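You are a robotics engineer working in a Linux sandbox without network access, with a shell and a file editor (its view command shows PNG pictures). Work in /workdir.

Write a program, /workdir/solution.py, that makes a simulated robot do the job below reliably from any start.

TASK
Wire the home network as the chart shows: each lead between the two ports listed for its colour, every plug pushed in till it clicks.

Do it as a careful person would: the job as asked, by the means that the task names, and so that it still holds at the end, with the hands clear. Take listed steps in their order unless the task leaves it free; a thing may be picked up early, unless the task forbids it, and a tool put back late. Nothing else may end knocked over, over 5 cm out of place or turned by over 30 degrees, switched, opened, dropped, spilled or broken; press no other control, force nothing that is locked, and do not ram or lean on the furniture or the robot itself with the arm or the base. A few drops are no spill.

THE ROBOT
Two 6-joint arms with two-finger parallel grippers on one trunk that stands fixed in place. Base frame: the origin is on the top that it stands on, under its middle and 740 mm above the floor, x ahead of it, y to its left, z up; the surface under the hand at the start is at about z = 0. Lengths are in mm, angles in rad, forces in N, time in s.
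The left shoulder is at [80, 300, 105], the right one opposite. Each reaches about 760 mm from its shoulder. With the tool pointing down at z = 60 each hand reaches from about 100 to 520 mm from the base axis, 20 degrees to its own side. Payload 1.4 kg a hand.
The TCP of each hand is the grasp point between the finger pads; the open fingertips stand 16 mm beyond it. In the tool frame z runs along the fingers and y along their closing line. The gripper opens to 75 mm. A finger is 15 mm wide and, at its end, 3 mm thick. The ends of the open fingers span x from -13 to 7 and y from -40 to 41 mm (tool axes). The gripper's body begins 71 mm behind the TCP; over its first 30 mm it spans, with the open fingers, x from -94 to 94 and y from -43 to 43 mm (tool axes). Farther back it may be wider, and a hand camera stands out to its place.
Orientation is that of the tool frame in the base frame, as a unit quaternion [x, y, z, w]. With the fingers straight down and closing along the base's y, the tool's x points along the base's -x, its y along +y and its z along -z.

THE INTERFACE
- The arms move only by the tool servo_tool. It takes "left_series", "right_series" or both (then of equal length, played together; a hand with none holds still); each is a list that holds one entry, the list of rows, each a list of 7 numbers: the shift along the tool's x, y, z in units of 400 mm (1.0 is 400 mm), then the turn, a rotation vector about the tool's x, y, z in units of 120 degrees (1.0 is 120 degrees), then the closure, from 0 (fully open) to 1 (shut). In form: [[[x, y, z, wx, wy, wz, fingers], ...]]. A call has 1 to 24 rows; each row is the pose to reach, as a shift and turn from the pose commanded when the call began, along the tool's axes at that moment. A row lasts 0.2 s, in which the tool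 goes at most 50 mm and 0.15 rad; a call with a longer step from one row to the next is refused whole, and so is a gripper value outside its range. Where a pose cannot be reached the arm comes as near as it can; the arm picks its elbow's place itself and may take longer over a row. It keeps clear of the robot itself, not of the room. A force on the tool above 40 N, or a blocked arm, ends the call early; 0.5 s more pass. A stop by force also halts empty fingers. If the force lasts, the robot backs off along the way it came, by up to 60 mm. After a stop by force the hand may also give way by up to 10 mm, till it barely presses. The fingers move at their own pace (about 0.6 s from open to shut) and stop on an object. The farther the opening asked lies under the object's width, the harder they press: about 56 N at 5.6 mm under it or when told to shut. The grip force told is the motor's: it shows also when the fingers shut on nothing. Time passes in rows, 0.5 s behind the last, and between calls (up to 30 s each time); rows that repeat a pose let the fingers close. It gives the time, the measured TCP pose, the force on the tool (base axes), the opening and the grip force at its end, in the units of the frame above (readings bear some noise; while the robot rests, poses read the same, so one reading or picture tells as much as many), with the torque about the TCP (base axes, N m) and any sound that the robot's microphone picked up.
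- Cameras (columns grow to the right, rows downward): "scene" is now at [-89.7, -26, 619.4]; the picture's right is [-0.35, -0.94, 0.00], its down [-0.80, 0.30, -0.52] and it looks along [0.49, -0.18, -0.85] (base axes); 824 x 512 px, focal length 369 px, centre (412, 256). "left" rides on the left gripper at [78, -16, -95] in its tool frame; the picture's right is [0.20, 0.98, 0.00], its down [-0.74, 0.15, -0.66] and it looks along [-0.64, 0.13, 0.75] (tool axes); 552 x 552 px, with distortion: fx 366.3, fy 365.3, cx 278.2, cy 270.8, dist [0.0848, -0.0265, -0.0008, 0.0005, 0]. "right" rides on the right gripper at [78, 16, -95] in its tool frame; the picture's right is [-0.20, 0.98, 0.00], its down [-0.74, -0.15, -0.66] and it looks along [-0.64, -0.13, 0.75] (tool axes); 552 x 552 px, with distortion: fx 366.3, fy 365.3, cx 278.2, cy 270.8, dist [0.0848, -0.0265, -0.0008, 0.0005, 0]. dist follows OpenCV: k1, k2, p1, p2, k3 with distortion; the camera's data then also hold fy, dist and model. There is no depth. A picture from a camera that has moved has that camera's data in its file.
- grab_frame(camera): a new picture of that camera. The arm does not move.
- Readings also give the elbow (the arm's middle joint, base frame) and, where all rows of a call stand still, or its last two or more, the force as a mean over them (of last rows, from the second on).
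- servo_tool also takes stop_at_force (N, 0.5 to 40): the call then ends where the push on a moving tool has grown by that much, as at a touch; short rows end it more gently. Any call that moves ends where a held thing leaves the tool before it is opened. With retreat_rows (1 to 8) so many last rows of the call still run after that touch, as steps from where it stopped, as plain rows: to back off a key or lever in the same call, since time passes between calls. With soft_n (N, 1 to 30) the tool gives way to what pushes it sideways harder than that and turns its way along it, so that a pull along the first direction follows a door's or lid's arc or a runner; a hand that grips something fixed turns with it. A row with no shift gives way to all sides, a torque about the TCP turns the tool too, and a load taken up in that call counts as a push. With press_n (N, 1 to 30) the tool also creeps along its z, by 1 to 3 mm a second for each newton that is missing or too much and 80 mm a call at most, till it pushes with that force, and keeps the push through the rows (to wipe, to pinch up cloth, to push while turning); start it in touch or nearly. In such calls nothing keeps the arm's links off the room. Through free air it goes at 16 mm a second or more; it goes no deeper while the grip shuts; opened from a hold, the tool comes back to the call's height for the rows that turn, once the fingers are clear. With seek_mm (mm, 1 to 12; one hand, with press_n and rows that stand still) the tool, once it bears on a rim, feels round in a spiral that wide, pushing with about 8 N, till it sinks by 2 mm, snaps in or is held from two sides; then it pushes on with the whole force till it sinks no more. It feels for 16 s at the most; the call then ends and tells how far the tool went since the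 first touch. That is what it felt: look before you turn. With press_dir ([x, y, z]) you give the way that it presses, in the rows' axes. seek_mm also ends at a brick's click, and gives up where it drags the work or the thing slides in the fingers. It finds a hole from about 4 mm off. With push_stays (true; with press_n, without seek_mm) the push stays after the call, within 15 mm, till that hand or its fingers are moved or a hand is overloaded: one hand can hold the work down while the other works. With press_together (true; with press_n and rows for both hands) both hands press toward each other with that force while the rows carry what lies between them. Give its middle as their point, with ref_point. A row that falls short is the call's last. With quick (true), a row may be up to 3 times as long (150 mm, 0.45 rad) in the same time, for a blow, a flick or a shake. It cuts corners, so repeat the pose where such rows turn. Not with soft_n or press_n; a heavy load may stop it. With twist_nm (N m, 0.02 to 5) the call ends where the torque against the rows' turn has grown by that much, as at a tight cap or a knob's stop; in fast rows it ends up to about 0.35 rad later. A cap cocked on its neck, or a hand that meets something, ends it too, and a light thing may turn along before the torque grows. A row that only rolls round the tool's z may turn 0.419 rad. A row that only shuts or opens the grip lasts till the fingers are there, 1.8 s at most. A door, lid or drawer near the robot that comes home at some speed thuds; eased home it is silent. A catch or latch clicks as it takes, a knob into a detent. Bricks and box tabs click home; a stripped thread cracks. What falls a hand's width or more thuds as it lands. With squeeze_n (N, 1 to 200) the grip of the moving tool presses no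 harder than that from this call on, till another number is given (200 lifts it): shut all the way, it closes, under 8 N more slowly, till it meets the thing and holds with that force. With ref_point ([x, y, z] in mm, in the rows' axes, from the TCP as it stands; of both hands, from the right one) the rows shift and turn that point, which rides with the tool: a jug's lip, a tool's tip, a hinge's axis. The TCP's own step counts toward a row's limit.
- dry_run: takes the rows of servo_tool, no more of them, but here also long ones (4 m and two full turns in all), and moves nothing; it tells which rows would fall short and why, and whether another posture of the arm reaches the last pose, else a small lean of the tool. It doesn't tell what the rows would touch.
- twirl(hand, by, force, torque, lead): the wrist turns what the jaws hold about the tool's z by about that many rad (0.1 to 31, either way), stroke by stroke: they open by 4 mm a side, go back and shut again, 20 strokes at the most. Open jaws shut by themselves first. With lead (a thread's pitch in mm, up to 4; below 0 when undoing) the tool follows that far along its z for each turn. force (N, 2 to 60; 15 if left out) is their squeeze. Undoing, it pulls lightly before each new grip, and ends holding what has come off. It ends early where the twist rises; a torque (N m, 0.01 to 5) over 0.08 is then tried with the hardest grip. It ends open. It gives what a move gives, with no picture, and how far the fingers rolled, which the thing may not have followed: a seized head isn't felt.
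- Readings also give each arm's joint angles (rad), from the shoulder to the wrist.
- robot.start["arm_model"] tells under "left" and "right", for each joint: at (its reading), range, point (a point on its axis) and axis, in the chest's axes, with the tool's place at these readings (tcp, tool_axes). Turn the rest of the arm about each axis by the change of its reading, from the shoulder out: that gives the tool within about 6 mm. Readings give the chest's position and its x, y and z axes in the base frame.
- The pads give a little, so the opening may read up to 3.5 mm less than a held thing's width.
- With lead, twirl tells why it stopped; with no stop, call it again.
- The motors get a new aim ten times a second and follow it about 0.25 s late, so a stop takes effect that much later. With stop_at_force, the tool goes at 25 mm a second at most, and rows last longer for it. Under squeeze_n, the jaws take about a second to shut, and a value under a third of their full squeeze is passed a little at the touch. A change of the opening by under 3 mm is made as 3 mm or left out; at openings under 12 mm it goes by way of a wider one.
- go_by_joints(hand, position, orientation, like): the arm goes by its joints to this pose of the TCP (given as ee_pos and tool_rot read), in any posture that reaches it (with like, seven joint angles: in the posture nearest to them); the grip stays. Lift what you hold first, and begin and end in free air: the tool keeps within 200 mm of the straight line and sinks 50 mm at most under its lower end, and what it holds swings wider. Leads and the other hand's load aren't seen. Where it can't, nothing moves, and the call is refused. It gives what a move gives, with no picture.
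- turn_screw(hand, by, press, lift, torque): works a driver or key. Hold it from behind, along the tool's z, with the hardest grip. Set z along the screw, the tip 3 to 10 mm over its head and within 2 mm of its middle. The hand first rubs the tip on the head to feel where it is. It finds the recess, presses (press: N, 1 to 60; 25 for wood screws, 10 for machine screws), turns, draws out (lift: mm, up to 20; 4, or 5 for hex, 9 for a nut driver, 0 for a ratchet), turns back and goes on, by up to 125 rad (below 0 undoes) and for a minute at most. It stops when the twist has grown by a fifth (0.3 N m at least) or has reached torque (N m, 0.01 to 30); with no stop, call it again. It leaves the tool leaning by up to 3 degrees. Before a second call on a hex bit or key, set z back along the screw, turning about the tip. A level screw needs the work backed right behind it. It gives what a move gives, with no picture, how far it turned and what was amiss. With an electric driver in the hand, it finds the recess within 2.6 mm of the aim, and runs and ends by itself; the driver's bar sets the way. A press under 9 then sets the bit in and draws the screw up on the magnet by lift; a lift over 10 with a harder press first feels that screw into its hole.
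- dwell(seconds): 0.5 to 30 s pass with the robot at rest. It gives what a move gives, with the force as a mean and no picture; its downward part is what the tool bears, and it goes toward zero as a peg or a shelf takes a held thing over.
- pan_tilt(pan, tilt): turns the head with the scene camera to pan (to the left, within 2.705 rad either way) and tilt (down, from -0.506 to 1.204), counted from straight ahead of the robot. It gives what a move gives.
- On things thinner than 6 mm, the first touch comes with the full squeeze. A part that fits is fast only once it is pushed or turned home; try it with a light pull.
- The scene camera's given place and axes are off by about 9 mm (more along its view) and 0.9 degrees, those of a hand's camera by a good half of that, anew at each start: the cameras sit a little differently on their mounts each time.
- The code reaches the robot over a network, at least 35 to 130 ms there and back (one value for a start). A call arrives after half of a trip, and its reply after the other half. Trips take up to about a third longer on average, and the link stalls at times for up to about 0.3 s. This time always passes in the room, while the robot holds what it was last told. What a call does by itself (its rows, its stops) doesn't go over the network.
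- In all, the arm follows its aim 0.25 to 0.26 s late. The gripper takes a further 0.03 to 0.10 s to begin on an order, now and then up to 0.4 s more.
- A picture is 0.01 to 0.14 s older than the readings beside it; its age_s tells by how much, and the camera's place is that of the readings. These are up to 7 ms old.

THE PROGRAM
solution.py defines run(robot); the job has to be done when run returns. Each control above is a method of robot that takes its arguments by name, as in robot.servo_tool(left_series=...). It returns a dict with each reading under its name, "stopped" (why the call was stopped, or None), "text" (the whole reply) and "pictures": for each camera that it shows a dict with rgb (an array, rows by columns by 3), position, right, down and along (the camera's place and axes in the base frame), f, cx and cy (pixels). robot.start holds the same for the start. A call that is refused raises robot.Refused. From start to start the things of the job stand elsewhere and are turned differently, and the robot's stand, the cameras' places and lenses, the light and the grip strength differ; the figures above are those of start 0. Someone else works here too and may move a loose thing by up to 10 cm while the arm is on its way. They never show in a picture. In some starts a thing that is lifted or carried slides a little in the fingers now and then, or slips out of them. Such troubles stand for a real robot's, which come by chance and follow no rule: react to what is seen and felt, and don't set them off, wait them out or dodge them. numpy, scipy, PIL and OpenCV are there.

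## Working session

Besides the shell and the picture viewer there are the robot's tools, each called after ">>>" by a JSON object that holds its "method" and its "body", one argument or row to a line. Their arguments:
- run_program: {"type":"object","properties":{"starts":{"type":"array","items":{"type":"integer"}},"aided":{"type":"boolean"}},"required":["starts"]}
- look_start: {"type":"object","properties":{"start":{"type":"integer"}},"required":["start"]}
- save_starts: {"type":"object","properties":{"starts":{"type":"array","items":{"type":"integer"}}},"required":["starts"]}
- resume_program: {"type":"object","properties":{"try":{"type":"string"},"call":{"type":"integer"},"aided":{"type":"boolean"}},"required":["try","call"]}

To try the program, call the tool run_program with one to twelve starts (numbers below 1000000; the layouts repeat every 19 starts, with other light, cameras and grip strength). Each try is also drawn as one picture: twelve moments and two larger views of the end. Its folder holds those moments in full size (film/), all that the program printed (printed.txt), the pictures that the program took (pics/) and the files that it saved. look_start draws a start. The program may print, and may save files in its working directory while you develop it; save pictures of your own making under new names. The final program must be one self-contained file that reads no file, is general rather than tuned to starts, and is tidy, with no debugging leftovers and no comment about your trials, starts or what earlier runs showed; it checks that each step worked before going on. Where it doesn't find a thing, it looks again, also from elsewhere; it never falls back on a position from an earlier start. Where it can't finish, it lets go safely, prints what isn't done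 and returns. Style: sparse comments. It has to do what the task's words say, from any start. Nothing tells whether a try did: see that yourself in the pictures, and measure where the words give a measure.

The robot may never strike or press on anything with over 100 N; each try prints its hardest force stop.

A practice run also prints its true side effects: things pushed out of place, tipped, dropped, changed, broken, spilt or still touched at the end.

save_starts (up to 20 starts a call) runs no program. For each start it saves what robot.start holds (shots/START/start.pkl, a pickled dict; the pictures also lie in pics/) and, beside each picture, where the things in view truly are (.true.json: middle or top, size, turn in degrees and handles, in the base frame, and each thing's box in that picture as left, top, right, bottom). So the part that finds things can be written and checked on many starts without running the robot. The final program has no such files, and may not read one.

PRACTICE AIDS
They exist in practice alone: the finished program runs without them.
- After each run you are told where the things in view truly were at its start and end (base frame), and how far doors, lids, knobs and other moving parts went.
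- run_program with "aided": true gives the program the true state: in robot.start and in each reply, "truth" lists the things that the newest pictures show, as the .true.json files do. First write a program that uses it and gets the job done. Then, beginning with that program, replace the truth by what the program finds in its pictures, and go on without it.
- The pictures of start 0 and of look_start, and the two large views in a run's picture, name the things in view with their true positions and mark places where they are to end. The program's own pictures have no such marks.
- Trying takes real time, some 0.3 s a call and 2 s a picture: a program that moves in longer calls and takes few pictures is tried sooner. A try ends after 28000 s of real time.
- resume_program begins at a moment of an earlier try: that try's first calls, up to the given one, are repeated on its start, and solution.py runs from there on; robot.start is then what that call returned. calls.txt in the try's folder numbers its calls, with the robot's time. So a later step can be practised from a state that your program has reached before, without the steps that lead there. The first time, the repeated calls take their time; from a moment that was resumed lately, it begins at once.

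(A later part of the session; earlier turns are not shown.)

```bash
cd /workdir; cat src/h_task.py
```

```text
# ---------------------------------------------------------------- the job

LEFT, RIGHT = 0, 1
# The leads in their order, each with the end that goes first and how many of its ends are in after that step.
STEPS = [("purple", LEFT, 2), ("green", RIGHT, 2), ("pink", LEFT, 2), ("teal", LEFT, 1), ("black", RIGHT, 2),
         ("teal", LEFT, 2), ("blue", RIGHT, 2), ("orange", RIGHT, 2), ("red", LEFT, 2), ("yellow", LEFT, 2)]
# Where a lead's plugs can wait: clear of the leads that come before it, and of those that the second end would fall on.
WAITING = {"purple": (-110, -175), "green": (-190, -90), "pink": (-150, -275), "teal": (-130, -440), "black": (-110, -365),
           "blue": (-185, 30), "orange": (-165, 110), "red": (-100, 240), "yellow": (-110, 130)}
FIRST_LOOKS = {
    "left": [(-110, 250, 90, 0, 10), (-70, 180, 70, 12, 28), (-150, 140, 110, -10, 6), (-120, 30, 90, 5, 20)],
    "right": [(-150, -400, 110, -5, 0), (-70, -330, 70, -12, 28), (-110, -260, 90, 0, 10), (-140, -140, 100, 10, 14)],
}
TABLE = (-330, 0, -520, 380)
CARRY = 85.0
SURE = 0.5


def cord_length(colour):
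    return 270.0 if colour in ("red", "yellow", "black") else 350.0


def inward(colour, port):
    """Positive if the lead's other port is to the left of this one."""
    return 1 if port == CHART[colour][RIGHT] else -1


def off_bow(colour, points):
    """How far these points lie outside the bow that the lead makes once it is plugged in."""
    left, right = (PORTS[port] for port in CHART[colour])
    half = (left - right) / 2
    depth = 44 + cord_length(colour) / 2 - 0.0045 * half ** 2

    def spread(back):
        return half * (1 - ramp(back, 40, depth) ** 2) ** 0.7

    back, aside = -points[..., :1], np.abs(points[..., 1:2] - (left + right) / 2)
    curve = depth * np.sin(np.linspace(0, np.pi / 2, 32))
    gap = np.hypot(back - curve, aside - spread(curve)).min(-1)
    return np.where((aside < spread(back))[..., 0], -gap, gap)


class Sighting:
    def __init__(self, score, plug, fresh=False):
        self.score, self.plug, self.fresh = score, plug, fresh
        self.middle = middle_of(plug)


class Job:
    def __init__(self, robot):
        self.robot, self.plugged, self.loose = robot, {}, {colour: [] for colour in CHART}
        self.first = {colour: first for colour, first, _ in STEPS}
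        self.rolled, self.landed, self.laid = {}, {}, {colour: [] for colour in CHART}
        self.mishap = self.tried_port = self.scene = self.maps = self.located = None
        self.failures, self.rebuffs, self.searches, self.turns = (dict.fromkeys(CHART, 0) for _ in range(4))
        robot.pan_tilt(pan=0.0, tilt=0.95)
        view = View(robot.grab_frame(camera="scene")["pictures"]["scene"])
        guesses = [turn(a * DEG) @ shift(-x, -60) @ view.told for a in (-4, -2, 0, 2, 4) for x in range(370, 551, 20)]
        self.head = find_row(view, guesses, (160, 15), 12)[0]
        rough = self.head @ inv(view.told)
        self.base = shift(rough[0, 3] + rough[2, 3], rough[1, 3]) @ turn(angles(rough)[0])
        self.hands = [Hand(robot, side, self.base, self.plugged) for side in ("left", "right")]
        for hand in self.hands:
            for back, up in (0, 0), (-25, 25), (20, 10):
                hand.forget()
                views, agreement = hand.calibrate(np.add(FIRST_LOOKS[hand.side], (back, 0, up, 0, 0)))
                if agreement > 0.64:
                    break
            for view in views:
                self.note_plugs(view)
            hand.withdraw()

    def open_ports(self, colour):
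        return [port for port in CHART[colour] if port not in self.plugged]

    def bows(self):
        return [colour for colour in CHART if not self.open_ports(colour)]

    def likely(self, colour):
        return [seen for seen in self.loose[colour] if seen.score > 0.22][:len(self.open_ports(colour))]

    def use(self, hand):
        for other in self.hands:
            if other is not hand:
                other.withdraw()
        return hand

    def hands_for(self, y):
        return self.hands if y > self.base[1, 3] else self.hands[::-1]

    def pick(self, hand, colour, plug, hold):
        black = [seen.middle[1] for seen in self.likely("black")] + [PORTS[port] for port in CHART["black"]]
        self.scene = self.located = None
        return self.use(hand).pick(colour, plug, hold, plug[1, 3] < max(black) + 80)

    def note_plugs(self, view, sought=None):
        """Brings the places of the loose plugs up to date."""
        x, y, _ = view.T[:3, 3]
        area = (max(x + 15, TABLE[0]), x + 270, max(y - 170, TABLE[2]), min(y + 170, TABLE[3])) if view.on_hand else TABLE
        for colour in CHART:
            if not self.open_ports(colour) or colour == "black" and not view.on_hand:
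                continue
            found = [Sighting(score, plug, view.on_hand) for score, plug in find_plugs(view, colour, area, colour == sought)]
            for old in self.loose[colour]:
                spots = carry(old.plug, [(0, 0, 0), (-20, -8, 0), (-20, 8, 0), (-45, 0, 0)])
                same = [new for new in found if np.linalg.norm(new.middle - old.middle) < 12]
                if view.shows(view.project(spots)).all() and not same:
                    old.score *= 0.6 if not view.on_hand else 0.3 if np.hypot(*spots[0, :2] - (x, y)) < 240 else 0.9
                if not same or old.score > same[0].score and (old.fresh or not view.on_hand):
                    found = [new for new in found if new not in same] + [old]
            self.loose[colour] = sorted((seen for seen in found if seen.score > 0.12), key=lambda seen: -seen.score)[:4]

    def overview(self):
        """Looks at the whole table, unless nothing has been touched since the last time."""
        if self.scene:
            return
        for hand in self.hands:
            hand.withdraw()
        self.scene = view = View(self.robot.grab_frame(camera="scene")["pictures"]["scene"])
        view.T = self.head
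        for hand in self.hands:
            view.hide(carry(inv(view.T) @ hand.tool(), FINGERS))
        balance(view)
        self.maps = lead_maps(view, GRID)
        for port, colour in self.plugged.items():
            hide_plug(view, colour, seat(port, shape_of(colour).nose[0]))
        self.note_plugs(view)

    def cord(self, colour, plug=None):
        """The line of a lead, from behind this plug or else from the end that is plugged in."""
        leeway = 12 if plug is None else 4
        if plug is None:
            plug = seat(next(port for port in CHART[colour] if port in self.plugged), 17)
        starts = [(*carry(plug, (-45, y, 0))[:2], heading(plug) + np.pi) for y in range(-leeway, leeway + 1, 2)]
        return trace(self.maps, colour, np.array(starts), 2 * leg_length(colour) - 45)

    def look_at(self, x, y, z=90, yaw=0.0, sought=None):
        hand = self.use(self.hands_for(y)[0])
        hand.opening = 70
        hand.travel(hand.within_reach(x - 35 * np.cos(yaw), y - 35 * np.sin(yaw), z, yaw), pace=40, rest=3)
        view = hand.look()
        self.note_plugs(view, sought)
        return view

    def places_to_look(self, colour):
        def unsure(z):
            return [(*seen.middle[:2], z) for seen in self.loose[colour] if not (seen.fresh and seen.score > SURE)][:2]

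        for z in (90, 110):
            self.overview()
            line = self.cord(colour) if len(self.open_ports(colour)) == 1 else []
            middles = [line[-4]] if len(line) > 25 else [seen.middle for seen in self.likely(colour)]
            if middles:
                yield *np.mean(middles, 0)[:2], z
            yield from unsure(z)
            self.scene = None
        near = np.mean(middles, 0)[1] if middles else PORTS[self.open_ports(colour)[0]]
        yield from sorted([(x, y, 130) for x in (-90, -220) for y in range(-440, 321, 150)],
                          key=lambda place: abs(place[1] - near))[:2 + 5 * self.searches[colour]]
        yield from unsure(80)

    def locate(self, colour):
        """The loose plugs of a lead, freshly seen, from left to right."""
        if self.located != colour:
            self.search(colour)
        plugs = [seen.plug for seen in self.likely(colour) if seen.fresh]
        self.searches[colour] = 0 if plugs else self.searches[colour] + 1
        across = sum(T[:3, 1] for T in plugs) + np.eye(3)[1]
        return sorted(plugs, key=lambda T: -middle_of(T) @ across)

    def search(self, colour):
        for seen in self.loose[colour]:
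            seen.score, seen.fresh = min(seen.score, 0.45), False
        for k, place in enumerate(self.places_to_look(colour)):
            yaw = (0, 20, -20)[(k // 2 + self.searches[colour]) % 3] * DEG
            with suppress(Mishap):
                self.look_at(*place, yaw, colour if k or self.searches[colour] else None)
            if sum(seen.fresh and seen.score > SURE for seen in self.loose[colour]) >= len(self.open_ports(colour)):
                break
        self.located = colour

    def crossed(self, colour, left, right):
        """Whether the legs of a lead cross, so that the plug on the left belongs on the right."""
        if wrap(heading(left) - heading(right)) < 12 * DEG:
            return False
        self.overview()
        line = self.cord(colour, left)
        ways = np.unwrap(np.arctan2(*np.diff(line, axis=0).T[1::-1]))
        return len(line) > 35 and np.linalg.norm(line[-4] - middle_of(right)) < 30 and ways[-1] - ways[0] < -2

    def expect(self, colour, *plugs):
        """Notes where the loose plugs of a lead should now be."""
        self.loose[colour] = [Sighting(0.45, plug) for plug in plugs if plug is not None]

    def other_leads(self, colour):
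        return np.float32(np.max([self.maps[other] for other in CHART if other != colour], 0) > 0.5)

    def crowding(self, colour, mate, ahead):
        """How much lies on each cell of the table, or will once the leads ahead are in."""
        taken = self.other_leads(colour) + (GRID[..., 0] > -6)
        others = [seen.plug for other in CHART if other != colour for seen in self.likely(other)]
        for plug in others + [mate] * (mate is not None):
            along, aside, _ = np.moveaxis(carry(inv(level(plug)), GRID), -1, 0)
            taken += 2 * (np.hypot(along + 22, aside) < 16) + 0.5 * (np.abs(along + 85) < 50) * (np.abs(aside) < 4)
        for other in set(ahead) | set(self.bows()):
            gap = off_bow(other, GRID)
            taken += 5 * (gap < 8) + 0.06 * ramp(gap, 45, 8)
        return taken

    def spots(self, colour, wishes, mate, ahead=(), beside=0.0):
        """Places to lay a plug, the best first: near a wish and clear of other leads. Beside leaves room to its left."""
        x, y, _ = np.moveaxis(GRID, -1, 0)
        taken = self.crowding(colour, None if beside else mate, ahead)
        stale = sum(30 * (np.hypot(x - T[0, 3], y - T[1, 3]) < 22) for T in self.laid[colour][-3:])
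        allowed = (x >= -270) & (x <= -30) & (y >= -490) & (y <= 340) & (x % 4 == 0) & (y % 4 == 0)
        options = []
        for k, wish in enumerate(wishes):
            around = np.moveaxis(np.mgrid[-80:81:2, -80:81:2, 0:1][..., 0], 0, -1) @ wish[:3, :3]
            footprint = (np.abs(around[..., 0] + 24) < 27) & (np.abs(around[..., 1] - beside / 2) < 16 + abs(beside) / 2)
            cost = 2 * cv2.filter2D(taken, -1, np.float32(footprint)) + np.hypot(x - wish[0, 3], y - wish[1, 3]) + stale + 6 * k
            if mate is not None and not beside:
                cost += 3 * np.maximum(25 - (y - mate[1, 3]) * np.sign(wish[1, 3] - mate[1, 3]), 0)
            slack = allowed.copy()
            for port in set(CHART[colour]) & set(self.plugged):
                slack &= np.linalg.norm(GRID - 110 * wish[:3, 0] - (-40, PORTS[port], 0), axis=-1) < cord_length(colour) - 100
            options += zip(cost[slack], x[slack], y[slack], [heading(wish)] * slack.sum())
        best = {}
        for _, x, y, yaw in sorted(options):
            best.setdefault((x // 20, y // 20, yaw), (x, y, yaw))
        return [lying(colour, *option) for option in list(best.values())[:120]]

    def wishes(self, colour, plug, mate, ahead):
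        """Where a plug would lie best, and how far to its left its mate will follow it."""
        if len(self.open_ports(colour)) == 1:
            port = next(port for port in CHART[colour] if port in self.plugged)
            side = np.sign(heading(plug)) if 45 < abs(heading(plug)) / DEG < 135 else inward(colour, port)
            bend = lying(colour, 5 - leg_length(colour), PORTS[port] + 30 * side)
            return [bend @ turn(side * a * DEG) @ shift(leg_length(colour) - 15) for a in (85, 100, 70, 55, 115, 40)], 0.0
        side = 0.0 if mate is None else np.sign(middle_of(plug)[1] - middle_of(mate)[1])
        place = lying(colour, *WAITING[colour])
        if mate is not None and np.linalg.norm((mate - place)[:2, 3]) < 55 and not any(
                self.blocks(colour, middle_of(mate), other) for other in ahead):
            return [lying(colour, mate[0, 3], mate[1, 3] + 42 * side)], 0.0
        return [place @ shift(0, 20 * side)], -40 * side * (plug[0, 3] > place[0, 3] + 60)

    def ways(self, colour, plug, holds, y):
        """The hands and holds that can take a plug. After a failure another comes first."""
        ways = [(hand, hold) for hold in holds for hand in self.hands_for(y) if hand.takes(colour, plug, hold)]
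        plain = [way for way in ways if way[1][1] != np.pi]
        turned = self.failures[colour] % max(len(plain), 1)
        return plain[turned:] + plain[:turned] + ways[len(plain):]

    def fit_for(self, colour, target):
        """Whether a hand that reaches an open port of this lead can take a plug from here."""
        return any(hand.takes(colour, target, along=-4) and any(
            hand.reaches(grasp_pose(colour, seat(port, 15))) for port in self.open_ports(colour)) for hand in self.hands)

    def move_plug(self, colour, plug, mate, ahead=()):
        """Lays a plug in a clear place, from where it can be taken to its port."""
        self.overview()
        wishes, beside = self.wishes(colour, plug, mate, ahead)
        targets, ways = self.spots(colour, wishes, mate, ahead, beside), self.ways(colour, plug, FIRM + LIGHT, plug[1, 3])
        way = next(((hand, hold) for target in targets if ways and self.fit_for(colour, target) for hand, hold in ways
                    if hand.takes(colour, target, (hold[0], np.pi * (hold[1] == np.pi)))), None)
        if way:
            with suppress(Cramped):
                self.pick(way[0], colour, plug, way[1])
                return self.set_down(way[0], targets, mate, beside)
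        return self.fetch(colour, plug, mate, ahead)

    def fetch(self, colour, plug, mate, ahead=()):
        """Draws a plug that cannot be taken, or is not in sight, into the open by its cord."""
        self.overview()
        if plug is not None:
            line, beyond = self.cord(colour, plug)[::-1], 45
        elif len(self.open_ports(colour)) == 1:
            line = self.cord(colour)
            beyond = 2 * leg_length(colour) - 45 - STEP * len(line)
        else:
            raise Mishap("no plug in sight")
        reach = beyond + STEP * np.arange(len(line))[::-1]
        cost = (60 * on_grid(cv2.blur(self.other_leads(colour), (11, 11)), line) + 0.06 * reach
                + 12 * ramp(line[:, 0], -110, -50) + 3 * np.cos(reach / 8 + 2 * self.failures[colour]))
        for k in np.argsort(cost):
            if not (2 <= k < len(line) - 2 and 60 < reach[k] < leg_length(colour) - 30 and line[k, 0] < -65):
                continue
            way = np.arctan2(*(line[k + 2] - line[k - 2])[1::-1])
            for hand, yaw in [(hand, way + a) for hand in self.hands_for(line[k, 1]) for a in (0, np.pi)]:
                if all(hand.reaches(hand_pose((*line[k, :2], z), yaw)) for z in (16, CRUISE)):
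                    self.scene = self.located = None
                    self.use(hand).pinch(colour, line[k - 2:k + 3], yaw, reach[k])
                    return self.set_down(hand, self.targets(hand, mate, ahead), mate)
        raise Cramped("the cord is out of reach")

    def targets(self, hand, mate, ahead=()):
        """Places for the plug that this hand holds."""
        return self.spots(hand.colour, self.wishes(hand.colour, hand.tool() @ hand.held, mate, ahead)[0], mate, ahead)

    def set_down(self, hand, targets, mate, beside=0.0):
        colour, here = hand.colour, hand.tool() @ hand.held
        target = next((T for T in targets if hand.can_lay(T) and self.fit_for(colour, T)), None)
        if target is None:
            unturned = lying(colour, min(here[0, 3], -90), here[1, 3], heading(here))
            partly = [shift(*T[:3, 3]) @ turn(heading(here) + share * wrap(heading(T) - heading(here)))
                      for share in (0.7, 0.4, 0) for T in targets[:12]]
            target = next((T for T in partly if hand.can_lay(T)), unturned)
        self.expect(colour, target, target @ shift(0, beside) if beside else mate)
        self.laid[colour].append(target)
        route = [raised(level(here), CARRY)]
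        if beside:
            route += [raised(shift(*here[:3, 3]), CARRY + 20)] + [shift(-d, 0, 60) @ target for d in (20, 35)]
        hand.bring(*route, shift(0, 0, 55) @ target)
        hand.lay(target)

    def blocks(self, colour, middle, other):
        """Whether a plug that lies here is in the way of another lead."""
        case = (colour, len(self.open_ports(colour)), other)
        return (off_bow(other, middle) < 14 + 12 * ramp(middle[0], -50, -130)
                or case == ("yellow", 2, "red") and middle[1] > PORTS["firewall LAN"]
                or case == ("teal", 1, "black") and middle[0] > -140)

    def in_the_way(self, colour, other):
        return [seen.plug for seen in self.likely(colour) if self.blocks(colour, seen.middle, other)]

    def clear(self, step):
        """Moves the plugs of later leads out from where this lead will lie."""
        colour = STEPS[step][0]
        later = [name for name, _, ends in STEPS[step:] if ends == 2]
        tries = dict.fromkeys(CHART, 0)
        self.overview()
        while True:
            waiting = [other for other in CHART if other != colour and tries[other] < 3 and self.in_the_way(other, colour)]
            if not waiting:
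                return
            other = self.located if self.located in waiting and not self.mishap else min(waiting, key=tries.get)
            tries[other] += 1
            with self.attempt(other):
                plugs = self.locate(other)
                blocking = [T for T in plugs if any(T is block for block in self.in_the_way(other, colour))]
                if blocking:
                    # The plug on the side that the lead is to go to, or that the noses point to, moves away from its mate.
                    leftward = WAITING[other][1] - blocking[-1][1, 3] - 20
                    leftward = leftward if abs(leftward) > 70 else heading(blocking[0])
                    plug = blocking[(int(tries[other]) + (leftward > 0)) % len(blocking)]
                    ahead = later[:(later + [other]).index(other)]
                    self.move_plug(other, plug, next((T for T in plugs if T is not plug), None), ahead)
                    tries[other] += 0.5
                    self.locate(other)

    @contextmanager
    def attempt(self, colour):
        """Where a step fails, the hands put down what they hold."""
        self.mishap = None
        try:
            yield
        except Mishap as mishap:
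            self.failures[colour] += 1
            self.rebuffs[colour] += isinstance(mishap, Unseated)
            self.mishap, self.scene, self.located = mishap, None, None
            for hand in self.hands:
                if hand.held is not None:
                    self.put_down(hand)

    def put_down(self, hand):
        colour = hand.colour
        with suppress(Mishap):
            hand.back_out()
            others = [seen.plug for seen in self.loose[colour]] if len(self.open_ports(colour)) == 2 else []
            mate = others[-1] if others else None
            self.set_down(hand, self.targets(hand, mate), mate)
        if hand.held is not None:
            with suppress(Mishap):
                here = hand.tool() @ hand.held
                hand.lay(lying(colour, min(here[0, 3], -60), here[1, 3], heading(here)))
        if hand.held is not None:
            with suppress(Mishap):
                hand.let_go(hand.width + 10)

    def latch_side(self, colour, plug):
        """Of a plug on its side: positive if its latch points to the left."""
        left = 0.0
        for side in (1, -1):
            hand = next((hand for hand in self.hands_for(plug[1, 3] + 150 * side)
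                         if hand.takes(colour, plug, (TILT, -side * ASKANCE))), None)
            if hand:
                left += side * self.use(hand).flank(colour, plug, side)
        return left

    def rolls(self, colour, plug, mate, lie):
        """Ways to right a plug, each the one to take, the other, the side to roll it to and where it should land."""
        if mate is None:
            side = -inward(colour, self.open_ports(colour)[0]) * (-1) ** (self.turns[colour] // 2)
        else:
            side = np.sign((middle_of(mate) - middle_of(plug)) @ (plug + mate)[:3, 1])
        if lie == ON_SIDE:
            lean = 0.5 * self.rolled.get(colour, 0) + 0.05 * side
            side = np.sign(lean - (self.latch_side(colour, plug) if shape_of(colour) is NETWORK else 0))
        if lie == ON_SIDE or mate is None:
            return [(plug, mate, side, level(plug) @ shift(0, aside * side)) for aside in (60, 0, -60)]
        ways = [(a, b, way, level(b) @ shift(-10, 70 * way)) for a, b, way in ((plug, mate, side), (mate, plug, -side))]
        return ways[::-1] if (side * heading(plug + mate) > 20 * DEG) != (self.turns[colour] % 4 > 1) else ways

    def turn_over(self, colour, plug, mate, lie):
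        """Rolls a plug that is not upright a quarter turn. From its back it goes over its mate, like a page."""
        ways, options = self.rolls(colour, plug, mate, lie), []
        self.overview()
        for k, (plug, mate, side, wish) in enumerate(ways):
            wish = shift(min(-70 - wish[0, 3], 0)) @ wish
            # A lead that is pushed ahead folds aside.
            landings = [T for T in self.spots(colour, [wish], None)[:30] if ((inv(wish) @ T)[:2, 3] * (1, -side) < 25).all()]
            for hand in self.hands:
                hold = next((hold for hold in LIGHT[:3] if hand.takes(colour, plug, hold)), None)
                found = hold and hand.roll_route(colour, plug, side, landings + [wish])
                if found:
                    options.append((found[0] + 15 * k * (1 + self.turns[colour]), found[1], hand, hold, plug, mate, side))
        if not options:
            raise Cramped("no room to roll the plug")
        _, route, hand, hold, plug, mate, side = min(options, key=lambda option: option[0])
        self.pick(hand, colour, plug, hold)
        self.rolled[colour], self.landed[colour], self.rebuffs[colour] = side, middle_of(route[-1]), 0
        self.turns[colour] += 1
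        self.expect(colour, lying(colour, *route[-1][:2, 3], heading(route[-1])), mate)
        hand.roll(route)

    def take(self, colour, plug, mate, port):
        """Takes a firm hold of a plug with a hand that reaches the port. Gives the hand and which way up the plug is."""
        ways = [(hand, hold) for hand, hold in self.ways(colour, plug, FIRM + LIGHT[:3], (plug[1, 3] + 2 * PORTS[port]) / 3)
                if hand.reaches(grasp_pose(colour, seat(port, 15)))]
        if not ways:
            raise Cramped("the plug is out of reach")
        hand, hold = ways[0]
        lie = self.pick(hand, colour, plug, hold)
        self.expect(colour, mate)
        if lie == UPRIGHT and hold not in FIRM:
            target = next((T for T in self.targets(hand, mate) if hand.takes(colour, T) and hand.can_lay(T)), None)
            if target is None:
                raise Mishap("no place to change the hold")
            hand.bring(raised(level(plug), 60), raised(target, 60))
            lie, plug = hand.retake(target), target
        return hand, lie, plug

    def plug_end(self, colour, setbacks):
        """Plugs in one end of a lead, or lays a plug so that this can be done. True if it has turned a plug over."""
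        plugs, ports = self.locate(colour), self.open_ports(colour)
        if not plugs:
            return self.fetch(colour, None, None)
        if len(plugs) == 2 and self.crossed(colour, *plugs):
            plugs.reverse()
        if colour in self.landed:
            landed = self.landed.pop(colour)
            self.first[colour] = int(np.argmin([np.linalg.norm(middle_of(T) - landed) for T in plugs]))
        end = self.first[colour] % len(ports)
        plug, port = plugs[min(end, len(plugs) - 1)], ports[end]
        mate = next((T for T in plugs if T is not plug), None)
        if setbacks % 5 in (2, 4):
            return (self.move_plug if setbacks % 5 == 2 else self.fetch)(colour, plug, mate)
        try:
            hand, lie, plug = self.take(colour, plug, mate, port)
        except Cramped:
            return self.move_plug(colour, plug, mate)
        # A USB plug shows which way up it is only by not going in.
        if lie != UPRIGHT or shape_of(colour) is USB and self.rebuffs[colour] > 2:
            hand.let_go(hand.width + 10)
            self.expect(colour, plug, mate)
            self.turn_over(colour, plug, mate, lie)
            return True
        self.rolled.pop(colour, None)
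        route = [raised(level(plug), CARRY)]
        if mate is not None and abs(mate[1, 3] - plug[1, 3]) < 100:
            route.append(shift(min(plug[0, 3], -30), plug[1, 3] + np.clip(PORTS[port] - plug[1, 3], -120, 120), CARRY))
        hand.bring(*route, shift(-30, PORTS[port], 72))
        self.tried_port = port
        return hand.plug_in(port)

    def inspect(self, ports):
        """Looks at these ports. Notes which are empty, and pushes home a plug that is only part way in."""
        view = None
        for port in sorted(ports, key=PORTS.get):
            colour = next(colour for colour in CHART if port in CHART[colour])
            with self.attempt(colour):
                if view is None or abs(view.T[1, 3] - PORTS[port]) > 50:
                    view = self.look_at(0, PORTS[port] + 25, 85)
                    view.hidden = view.behind_hand
                if not view.placed:
                    continue
                short = shortfall(view, colour, port)
                if short is None:
                    self.plugged.pop(port, None)
                elif short > 3.5 or port not in self.plugged:
                    self.plugged.pop(port, None)
                    self.mend(port, colour)

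    def mend(self, port, colour):
        grasp = grasp_pose(colour, seat(port, 8), (44 * DEG, 0.0))
        hand = self.use(max(self.hands_for(PORTS[port]), key=lambda hand: hand.reaches(grasp)))
        hand.opening, hand.clicked = 25, False
        hand.travel(shift(0, 0, 30) @ grasp)
        hand.finish(port, colour)

    def wire(self, colour, ends):
        setbacks = 0
        for _ in range(16):
            missing = len(self.open_ports(colour))
            if 2 - missing >= ends or self.searches[colour] > 2:
                break
            turned = self.tried_port = None
            with self.attempt(colour):
                turned = self.plug_end(colour, setbacks)
            if self.mishap and self.tried_port:
                self.inspect([self.tried_port])
            setbacks = 0 if turned or self.tried_port else setbacks + 1
            if setbacks % 5 == 3:
                self.first[colour] = 1 - self.first[colour]
                self.rolled.pop(colour, None)
        self.searches[colour] = 0

    def run(self):
        with self.attempt("black"):
            self.locate("black")
        for _ in range(3):
            for step, (colour, _, ends) in enumerate(STEPS):
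                if ends == 2 and self.open_ports(colour):
                    with self.attempt(colour):
                        self.clear(step)
                self.wire(colour, ends)
            self.inspect(list(self.plugged))
            if len(self.bows()) == len(CHART):
                break
        for hand in self.hands:
            with suppress(Mishap):
                hand.withdraw()
        for colour in CHART:
            for port in self.open_ports(colour):
                print(f"Not done: the {colour} lead is not in {port}.")


def run(robot):
    Job(robot).run()
```

```bash
cd /workdir; cat src/c_fingers.py src/d_plugs.py src/e_cords.py
```

```text
# ---------------------------------------------------------------- the fingers in the hand's picture

def finger_points(side, width, points):
    """Tool-frame points from (x, distance outward of the pad, z)."""
    return np.array([(x, side * (width / 2 + t), z) for x, t, z in points], float)


def finger_outline(width):
    o = Outline()
    for s in (-1, 1):
        near, far, knee, root, corner, ridge, top = finger_points(s, width, [
            (5, 0, 16), (-5, 0, 16), (-16, 0, 4.6), (-45.7, 0, -38), (5, 2.8, 16), (7.1, 6.4, -13.1), (7.6, 19.3, -45)])
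        o.line(near, far, (0, 0, 1), 0, 6)
        o.line(far, knee, (-1, 0, 0), 0, 8)
        o.line(knee, root, (-1, 0, 0), 0, 10)
        o.line(near, corner, (1, 0, 1), 0, 4)
        o.line(corner, ridge, (0, s, 0), 0, 10)
        o.line(ridge, top, (0, s, 0), 0, 10)
    return o.array()


def finger_response(view, uv, kind):
    return slope(np.log(sample(view.rgb, uv).max(-1) + 25)) / 0.05


def fit_mount(view, width, told):
    """The camera's pose in the tool frame, by the open fingers, and the share of edges that fit."""
    edges = finger_outline(width)
    dv, du = np.gradient(cv2.GaussianBlur(np.log(view.rgb.max(-1) + 25), (0, 0), 1.5))
    gradient = np.dstack([du, dv])
    moves = np.mgrid[-44:45, -44:45].reshape(2, -1).T
    best = (-np.inf, None)
    for depth in range(-15, 16, 3):
        T = shift(0, 0, depth) @ inv(told)
        uv, normal = across(view, T, edges)
        score = np.tanh(10 * (sample(gradient, uv + moves[:, None]) * normal).sum(-1)).sum(1)
        if score.max() > best[0]:
            best = (score.max(), shift(*moves[score.argmax()] * T[2, 3] / view.focal) @ T)
    T, _, edges, good = fit_outline(view, best[1], lambda T: edges, finger_response, inv(told),
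                                    [6, 6, 6, 0.01, 0.01, 0.01], [6, 4, 3, 2, 1.5], told)
    return inv(T), good.mean()


def hide_fingers(view, mount, width, both=True):
    """Marks what the hand hides. Of a thing between the fingers, only the camera's side is hidden."""
    view.hidden[:] = 0
    view.hidden[:100] = 1
    lower = [(5, 0.2, 16), (-5, 0.2, 16), (5, 2.8, 16), (-5, 2.8, 16), (-16, 0.2, 4.6)]
    middle = [(7.1, 0.9, -13.1), (7.1, 6.4, -13.1), (-28.3, 0, -13.1), (-28.3, 4, -13.1)]
    upper = [(8, 1.5, -45), (7.6, 19.3, -45), (-50, 0, -45), (-50, 15, -45)]
    root = [(10, 0, -71), (10, 28, -71), (-60, 0, -71), (-60, 28, -71)]
    for s in (-1, 1) if both else (np.sign(mount[1, 3]),):
        for part in (lower + middle, middle + upper, upper + root):
            view.hide(carry(inv(mount), finger_points(s, width, part)))


# ---------------------------------------------------------------- plugs in a picture

TABLE_COLOUR = np.array([130, 163, 188], np.float32)
# Each lead's hue, how far it may be off (degrees), and its least saturation.
HUES = {
    "red": (0, 13, 0.45), "orange": (28, 12, 0.42), "yellow": (54, 14, 0.38), "green": (135, 25, 0.35),
    "teal": (182, 14, 0.48), "blue": (219, 16, 0.56), "purple": (272, 24, 0.33), "pink": (326, 21, 0.17),
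}


class Shape:
    """A plug's nose and body, each as length, width and height, and its length with the boot."""

    def __init__(self, nose, body, length):
        self.nose, self.body, self.length = np.array(nose), np.array(body), length
        self.back = -nose[0] - body[0]
        self.nose_box = np.array([[-nose[0], -nose[1] / 2, -nose[2] / 2], [0, nose[1] / 2, nose[2] / 2]])
        self.body_box = np.array([[self.back, -body[1] / 2, -body[2] / 2], [-nose[0], body[1] / 2, body[2] / 2]])
        self.boot_box = np.array([[-length - 20, -4.0, -3.6], [self.back - 0.5, 4.0, 3.6]])
        self.rest = body[2] / 2


NETWORK = Shape((13.0, 11.7, 8.0), (23.6, 14.0, 12.0), 49.0)
USB = Shape((8.1, 11.8, 4.5), (23.7, 15.8, 8.9), 45.0)
NOSE, BODY, GLEAM = range(3)
LYING = (4, 4, 2.5, 0.06, 0.04, 0.15)
FINE = (4, 3, 2, 1.5)


def shape_of(colour):
    return USB if colour == "black" else NETWORK


def ramp(value, low, high):
    return np.clip((value - low) / (high - low), 0, 1)


def balance(view):
    """Finds the gains that give the table its known colour, and each pixel's brightness against its surroundings."""
    v, u = np.mgrid[10:view.size[1]:8, 10:view.size[0]:8].reshape(2, -1)
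    spot = view.on_plane(np.c_[u, v], 0)
    rgb = view.rgb[v, u]
    ratio = rgb[:, 2] / (rgb[:, 0] + 1)
    table = ((spot[:, 0] < -5) & (spot[:, 0] > -400) & (spot[:, 1] > -500) & (spot[:, 1] < 420) & (view.hidden[v, u] == 0)
             & (ratio > 1.12) & (ratio < 2.1) & (rgb[:, 1] > 55))
    view.gain = TABLE_COLOUR / np.median(rgb[table], 0) if table.sum() > 30 else np.ones(3, np.float32)
    light = np.minimum(view.rgb[..., 2] * view.gain[2], 195).astype(np.float32)
    size = 71 if view.on_hand else 17
    around = cv2.morphologyEx(cv2.blur(light, (3, 3)), cv2.MORPH_CLOSE, np.ones((size, size), np.uint8))
    view.shade = (light / (around + 1)).astype(np.float32)


def tones(view, uv):
    """Hue, saturation, brightness and shade, with the table's colour as the standard."""
    full = 253 * view.gain.min()
    rgb = np.minimum(sample(view.rgb, uv) * view.gain, full).astype(np.float32)
    # Glaring pink has more red than the picture holds.
    rgb[..., 0] += np.clip(2 * (rgb[..., 2] - rgb[..., 1]), 0, 45) * ramp(rgb[..., 0] / full, 0.97, 0.995)
    hsv = cv2.cvtColor(rgb.reshape(1, -1, 3), cv2.COLOR_RGB2HSV).reshape(rgb.shape)
    return (*np.moveaxis(hsv, -1, 0), sample(view.shade, uv))


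def like_lead(colour, tone, shaded=False):
    """How much a tone is that of a lead. In the shade, the table's light shifts the hues that are far from its own."""
    hue, saturation, value, shade = tone
    if colour == "black":
        return ramp(shade, 0.6, 0.46) * ramp(saturation * value, 32, 22) * ramp(value, 125, 100)
    middle, spread, least = HUES[colour]
    if shaded:
        spread = np.clip(0.42 * abs((middle - 25) % 360 - 180), spread, 2.6 * spread)
    off = np.abs((hue - middle + 180) % 360 - 180)
    return ramp(off, spread + 3, spread - 3) * ramp(saturation, least - 0.06, least + 0.06) * ramp(value, 30, 50)


def like_nose(tone):
    _, saturation, value, _ = tone
    return ramp(saturation, 0.27, 0.17) * ramp(value, 100, 140) * (1 - like_lead("pink", tone))


def behind(points, eye, box):
    with np.errstate(divide="ignore", invalid="ignore"):
        a, b = (box[:, None] - points) / (eye - points)
    return np.maximum(np.minimum(a, b).max(1), 0) < np.maximum(a, b).min(1)


def box_outline(box, eye, radius, kind):
    """The silhouette of a box with rounded edges, seen from eye."""
    o = Outline()
    low, high = box[0] + radius, box[1] - radius
    for a in range(3):
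        b, c = (a + 1) % 3, (a + 2) % 3
        for sb in (-1, 1):
            for sc in (-1, 1):
                start = low.copy()
                start[b], start[c] = (high if sb > 0 else low)[b], (high if sc > 0 else low)[c]
                if ((eye - start)[b] * sb > 0) == ((eye - start)[c] * sc > 0):
                    continue
                out = unit(np.cross(np.eye(3)[a], eye - start))
                out *= np.sign(out[b] * sb + out[c] * sc)
                span = np.eye(3)[a] * (high - low)
                o.line(start + radius * out, start + radius * out + span, out, kind, 10 if a == 0 else 8 if a == 1 else 5)
    return o.array()


def plug_outline(shape, T):
    eye = inv(T)[:3, 3]
    body = box_outline(shape.body_box, eye, 1.0, BODY)
    body = body[~behind(body[:, :3], eye, shape.boot_box)]
    if shape is NETWORK:
        nose = box_outline(shape.nose_box, eye, 0.0, NOSE)
        latch = (body[:, 0] > -shape.nose[0] - 1.5) & (np.abs(body[:, 1]) < 3) & (body[:, 2] > 0)
        return np.vstack([nose[~behind(nose[:, :3], eye, shape.body_box + [[-0.5], [0.5]])], body[~latch]])
    # A black side that is seen at a low angle mirrors the table, and the top's rear edge gleams.
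    _, wide, high = shape.body_box[1]
    low = (np.abs(body[:, 3]) > 0.9) & (body[:, 2] < 0) & (abs(eye[1]) < 0.4 * np.linalg.norm(eye))
    body[low, 2], body[low, 10] = high - 1.2, 0.9
    gleam = Outline()
    gleam.line((shape.back + 0.4, -wide, high - 0.2), (shape.back + 0.4, wide, high - 0.2), (1, 0, 1), GLEAM, 8, 0.7)
    return np.vstack([body, gleam.array()]) if eye[0] < shape.back else body


def plug_response(colour):
    def respond(view, uv, kind):
        rgb = sample(view.rgb, uv) * view.gain
        if colour == "black":
            light = np.log(rgb.mean(-1) + 20)
            ridge = smooth(light) - np.maximum(np.roll(smooth(light), 5, 1), np.roll(smooth(light), -5, 1))
            dark = np.roll(smooth(light), 4, 1) < np.percentile(light, 15) + 0.35
            return np.where((kind == BODY)[:, None], slope(light) * dark / 0.025, ridge / 0.04)
        change = slope(rgb)
        tone = tones(view, uv)
        lead, nose = like_lead(colour, tone, True), like_nose(tone)
        body = np.linalg.norm(change, axis=-1) * (smooth(np.roll(lead, 4, 1) * (1 - np.roll(lead, -4, 1))) > 0.25)
        tip = -change.sum(-1) / 1.7 * (smooth(np.roll(nose, 4, 1)) > 0.25)
        return np.where((kind == BODY)[:, None], body, tip) / 6

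    return respond


def smooth(values):
    return gaussian_filter1d(values, 1.5, axis=1, mode="nearest")


def fit_plug(view, colour, start, prior, sigma, reaches, search=0):
    """Refines a plug's pose in the view's frame. Gives the pose, its information and which edge points fit."""
    shape, respond, back = shape_of(colour), plug_response(colour), inv(view.T)
    T = back @ start
    if search:
        T = best_shift(view, T, plug_outline(shape, T), respond, search)
    T, info, _, good = fit_outline(view, T, lambda T: plug_outline(shape, T), respond, back @ prior, sigma, reaches,
                                   shift(-22))
    return view.T @ T, info, good


def grounded(view, colour, plug, floor=0.0):
    """One picture tells a plug's distance poorly. Where it seems to be about on the table or under it, it is on it."""
    rest = floor + shape_of(colour).rest
    if middle_of(plug)[2] > rest + 1.5:
        return plug
    nose, rear = view.on_plane(view.project(carry(plug, [(-4, 0, 0), (-40, 0, 0)])), rest)
    return shift(*view.on_plane(view.project(middle_of(plug)), rest)[0]) @ turn(np.arctan2(*(nose - rear)[1::-1])) @ shift(22)


def fit_lying(view, colour, plug):
    """Fits a loose plug near this pose. Cords may prop up its rear, its nose or all of it, or tip it over."""
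    shape = shape_of(colour)
    plug, _, good = fit_plug(view, colour, plug, plug, LYING, (6,) + FINE, 18)
    best = (1.15 * good.sum(), plug, good)
    lies = [(0, 6, 0), (10, 2.5, 0), (20, 6, 0), (10, 8, 0), (-10, 3, 0), (30, 9, 0), (0, 13, 0)]
    lies += [(0, 4, 45), (0, 4, -45)] + [(0, 4, 90)] * (shape is USB)
    for pitch, rise, roll in lies if good.sum() < 0.8 * len(good) else []:
        middle = view.on_plane(view.project(middle_of(plug)), shape.rest + rise)[0]
        T = shift(*middle) @ turn(heading(plug), pitch * DEG, roll * DEG) @ shift(22)
        T, _, good = fit_plug(view, colour, T, T, LYING, (6,) + FINE, 24)
        best = max(best, (good.sum() / (1.1 if roll else 1), T @ turn(0, 0, -roll * DEG), good), key=lambda fit: fit[0])
    return grounded(view, colour, best[1]), best[2]


def plug_probes(shape):
    """Spots in and around a lying plug: its body, boot and nose, and the space beside them and ahead."""
    def grid(xs, ys, z):
        return np.array([(x, y, z) for x in xs for y in ys], float)

    nose, wide = shape.nose[0], shape.body[1] / 2
    return [grid(np.linspace(shape.back + 2, -nose - 2, 5), (2.2 - wide, 0, wide - 2.2), 1),
            grid(np.linspace(-shape.length - 3, shape.back - 4, 5), (0,), 0),
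            grid(np.linspace(-0.55 * nose, -1.5, 3), (-3, 0, 3), 1.5),
            grid(np.linspace(shape.back + 2, -2, 6), (-wide - 4.5, wide + 4.5), 0),
            grid(shape.back - np.array([7, 10, 13]), (-7, 7), 0),
            grid((5, 8, 11), (-2, 0, 2), 0)]


def plug_scores(view, colour, spots):
    """How much a plug seems to lie at each of these (x, y, z, yaw) of its nose."""
    means = []
    c, s = np.cos(spots[:, 3:]), np.sin(spots[:, 3:])
    for k, p in enumerate(plug_probes(shape_of(colour))):
        points = spots[:, None, :3] + np.dstack([c * p[:, 0] - s * p[:, 1], s * p[:, 0] + c * p[:, 1], 0 * c + p[:, 2]])
        uv = view.project(points)
        tone, seen = tones(view, uv), view.shows(uv)
        lead, white = like_lead(colour, tone), like_nose(tone) * (colour != "black")
        like = lead if k < 2 else white if k == 2 else 1 - np.maximum(lead, 0.6 * white)
        if colour == "black" and k:
            eye = view.T[:3, 3]
            seen &= (points[..., 0] - eye[0]) * eye[2] / (eye[2] - points[..., 2]) + eye[0] < -3
        means.append(np.where(seen, like, 0.3 if k < 3 else 0.8).mean(1) * (k != 1 or points[..., 0].max(1) < -4))
    body, boot, nose, beside, neck, ahead = means
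    if colour == "black":
        return body ** 2 * (0.05 + 0.95 * boot) * (0.2 + 0.8 * beside) * (0.4 + 0.6 * neck) * (0.2 + 0.8 * ahead ** 2)
    return body * (0.1 + 0.9 * nose) * (0.55 + 0.45 * boot) * (0.25 + 0.75 * beside) * (0.7 + 0.3 * neck) * (0.7 + 0.3 * ahead)


def find_plugs(view, colour, area, thorough):
    """The plugs of a colour that lie in an area (x from, x to, y from, y to), each with its score."""
    shape, least = shape_of(colour), (0.45 if colour == "black" else 0.22) * (0.65 if thorough else 1)
    x, y = np.meshgrid(np.arange(area[0], min(area[1], -4), 1.5), np.arange(area[2], area[3], 1.5), indexing="ij")
    if min(x.shape) < 3:
        return []
    uv = view.project(np.dstack([x, y, 0 * x + shape.rest]))
    lead = (like_lead(colour, tones(view, uv)) * view.shows(uv)).astype(np.float32)
    thick = cv2.GaussianBlur(lead, (0, 0), 3.5)
    rough = []
    for _ in range(24 if thorough else 12):
        _, top, _, (j, i) = cv2.minMaxLoc(thick)
        if top < 0.42:
            break
        cv2.circle(thick, (j, i), 7, 0, -1)
        best = np.array([x[i, j], y[i, j], 0.0])
        for steps in [(np.arange(-6, 7, 3), np.arange(-6, 7, 3), np.arange(-180, 180, 12) * DEG),
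                      (np.arange(-2, 3), np.arange(-2, 3), np.arange(-9, 10, 3) * DEG)]:
            trials = best + np.array(np.meshgrid(*steps)).reshape(3, -1).T
            reach = shape.nose[0] + shape.body[0] / 2
            spots = np.c_[trials[:, 0] + reach * np.cos(trials[:, 2]), trials[:, 1] + reach * np.sin(trials[:, 2]),
                          np.full(len(trials), shape.rest), trials[:, 2]]
            scores = plug_scores(view, colour, spots)
            near = scores >= 0.98 * scores.max()
            k = scores.argmax()
            near &= np.abs(trials[:, 2] - trials[k, 2]) < 0.4
            best, spot = trials[near].mean(0), spots[near].mean(0)
        if scores[k] > least and spot[0] < 8 and (shape is NETWORK or best[0] < -14):
            rough.append((scores[k], shift(*spot[:3]) @ turn(spot[3])))
    if not view.on_hand:
        return distinct([(score / 2, T) for score, T in rough], 11)
    found = []
    for score, T in distinct(rough, 2):
        fitted, _, good = fit_plug(view, colour, T, T, LYING, FINE, 5)
        sure = ramp(good.sum() / max(len(good), 36), 0.35, 0.75)
        found.append((score ** 0.5 * (0.2 + 0.8 * sure), fitted if sure > 0.3 else T))
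        if thorough and sure < 0.9 and len(found) < 10:
            fitted, good = fit_lying(view, colour, T)
            score = plug_scores(view, colour, np.array([[*fitted[:3, 3], heading(fitted)]]))[0]
            found.append((score ** 0.5 * ramp(good.sum() / max(len(good), 36), 0.25, 0.72), fitted))
    return distinct(found, 11)


def distinct(found, gap):
    kept = []
    for score, T in sorted(found, key=lambda pair: -pair[0]):
        if all(np.linalg.norm(middle_of(T) - middle_of(other)) > gap for _, other in kept):
            kept.append((score, T))
    return kept


def grid_on(plug, xs, ys, z):
    x, y = np.meshgrid(xs, ys, indexing="ij")
    return carry(plug, np.dstack([x, y, 0 * x + z]))


def latch_up(view, plug):
    """Above 1 where a latch shows on top, as a bump in the body's front edge and as a short bar behind that."""
    x, y = np.arange(-32, -5, 0.25), np.arange(-6, 6.1, 0.25)
    rgb = np.log(sample(view.rgb, view.project(grid_on(plug, x, y, NETWORK.rest))) + 20)
    light = rgb.max(-1)
    paling = gaussian_filter1d(gaussian_filter1d(rgb.min(-1) - light / 2, 2, axis=0, order=1), 2, axis=1)
    weight = np.maximum(paling, 0) ** 3 * (np.abs(x + 13) < 3.5)[:, None] + 1e-15
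    front = x @ weight / weight.sum(0)
    ridge = (gaussian_filter1d(light, 2, axis=0) - gaussian_filter1d(light, 8, axis=0))[np.abs(x + 24.2) < 2.2]
    middles = np.array([-0.75, -0.25, 0.25, 0.75])[:, None]
    inner, outer = np.abs(y - middles) < 1.4, np.abs(np.abs(y - middles) - 3.7) < 0.7
    contrast = inner / inner.sum(1)[:, None] - outer / outer.sum(1)[:, None]
    return np.clip((contrast @ front).max() / 0.55, 0, 2) + min(np.abs(contrast @ ridge.T).max() / 0.07, 2)


def latch_aside(view, plug):
    """Above 0 where the latch's long edge shows on a face that is seen askance."""
    x, y = np.arange(-34, -13, 0.25), np.arange(-6, 6.1, 0.2)
    light = np.log(sample(view.rgb, view.project(grid_on(plug, x, y, NETWORK.rest))).max(-1) + 20)
    step = light[np.abs(x + 19) < 4.2].mean(0) - light[np.abs(x + 30.5) < 3.6].mean(0)
    ridge = gaussian_filter1d(step, 1.5) - gaussian_filter1d(step, 6)
    return min(np.abs(ridge[np.abs(y) < 3.5]).max() / 0.015, 3) - 1


def shortfall(view, colour, port):
    """How far the plug in a port is from home: 0 if that cannot be made out, None if no plug is there."""
    shape = shape_of(colour)
    starts = [seat(port, shape.nose[0] - short) for short in (0, 3, 6)]
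    fits = [fit_plug(view, colour, T, T, (4, 0.7, 0.5, 0.01, 0.02, 0.03), FINE) for T in starts]
    plug, _, good = max(fits, key=lambda fit: fit[2].sum())
    uv = view.project(carry(plug, plug_probes(shape)[0]))
    if (view.shows(uv) & (like_lead(colour, tones(view, uv)) < 0.3)).mean() > 0.75:
        return None
    return shape.nose[0] - plug[0, 3] if good.sum() > 18 else 0.0


def heading(plug):
    return np.arctan2(plug[1, 0], plug[0, 0])


def middle_of(plug):
    return carry(plug, (-22, 0, 0))


def seat(port, depth):
    """A plug's pose at this depth in a port."""
    return shift(depth, PORTS[port], PORT_Z + 0.4)


def corners(box):
    return np.array([(x, y, z) for x in box[:, 0] for y in box[:, 1] for z in box[:, 2]])


def hide_plug(view, colour, plug):
    shape = shape_of(colour)
    for box in (shape.body_box, shape.boot_box):
        view.hide(carry(inv(view.T) @ plug, corners(box)))


def clutter(view, points, colours):
    """Whether a lead of these colours shows at each of these points."""
    uv = view.project(points)
    tone = tones(view, uv)
    like = [like_nose(tone) if colour == "white" else like_lead(colour, tone) for colour in colours]
    return (np.max(like, 0) > 0.5) & view.shows(uv)


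def disc(radius):
    return cv2.getStructuringElement(cv2.MORPH_ELLIPSE, (2 * radius + 1,) * 2)


# ---------------------------------------------------------------- cords in a picture

CORD = 5.5
STEP = 6.0
GRID = np.moveaxis(np.mgrid[-400:30:2, -530:381:2, 3:4][..., 0], 0, -1).astype(float)
# The way that each lead's colour lies off the table's (degrees), which blur does not change.
TINTS = {"red": -1, "orange": -32, "yellow": -63, "green": -140, "teal": -171, "blue": 125, "purple": 50, "pink": 4}


def leg_length(colour):
    """From a nose to the bend in the middle of the lead."""
    return 165.0 if colour in ("red", "yellow", "black") else 205.0


def lead_maps(view, points):
    """How much each lead shows at each of these points."""
    uv = view.project(points)
    r, g, b = np.moveaxis(sample(view.rgb, uv) * view.gain / TABLE_COLOUR, -1, 0)
    tint = np.arctan2(b - g, r - g)
    # White lies the same way as orange.
    strong = ramp(np.hypot(b - g, r - g) - 0.3 * np.maximum(np.cos(tint + 0.5), 0) ** 12, 0.1, 0.26)
    maps = {colour: strong * ramp(np.abs(wrap(tint - way * DEG)), 0.36, 0.2) for colour, way in TINTS.items()}
    maps["black"] = ramp(sample(view.shade, uv), 0.8, 0.6) * (1 - strong)
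    return {colour: np.float32(shown * view.shows(uv) * (points[..., 0] < -6)) for colour, shown in maps.items()}


def on_grid(values, points):
    return sample(values, (points[..., 1::-1] - GRID[0, 0, 1::-1]) / 2)


def trace(maps, colour, starts, length):
    """The smooth line that runs most on a lead, from one of these (x, y, heading). It may pass under other leads."""
    own = cv2.GaussianBlur(maps[colour], (0, 0), 0.8)
    lead = np.maximum(own, 0.25 * np.max([maps[other] for other in TINTS], 0)) - 0.3
    lines, ways, scores = starts[:, None, :2], starts[:, 2], np.zeros(len(starts))
    bends, best = np.array([-45, -32, -20, -11, -4, 0, 4, 11, 20, 32, 45]) * DEG, (0.0, lines[0])
    for _ in range(round(length / STEP)):
        ways = ways[:, None] + bends
        steps = STEP * np.dstack([np.cos(ways), np.sin(ways)])
        ends = lines[:, -1:] + steps
        new = (np.linalg.norm(ends[:, :, None] - lines[:, None, :-3], axis=-1) > 5).all(-1)
        scores = scores[:, None] + np.where(new, on_grid(lead, ends) + on_grid(lead, ends - steps / 2), -0.6) - 2 * bends ** 2
        order = np.argsort(-scores, axis=None)
        cells = np.round(np.dstack([ends / 3, wrap(ways) / 0.3])).reshape(-1, 3)[order] @ (1e5, 1e2, 1)
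        i, j = np.divmod(order[np.sort(np.unique(cells, return_index=True)[1])[:400]], len(bends))
        lines, ways, scores = np.hstack([lines[i], ends[i, j, None]]), ways[i, j], scores[i, j]
        best = max(best, (scores[0], lines[0]), key=lambda pair: pair[0])
    return np.insert(best[1], 2, CORD / 2, axis=1)


def cord_shift(view, colour, points):
    """How far to the side of these points a cord is seen to lie, or None."""
    aside = np.arange(-14, 14.1, 0.5)
    moves = aside[:, None] * unit(np.cross((0, 0, 1), points[-1] - points[0]))
    like = gaussian_filter1d(like_lead(colour, tones(view, view.project(points + moves[:, None]))).mean(1), 3)
    k = np.argmax(like - 0.015 * np.abs(aside))
    return moves[k] if like[k] > 0.35 else None
```

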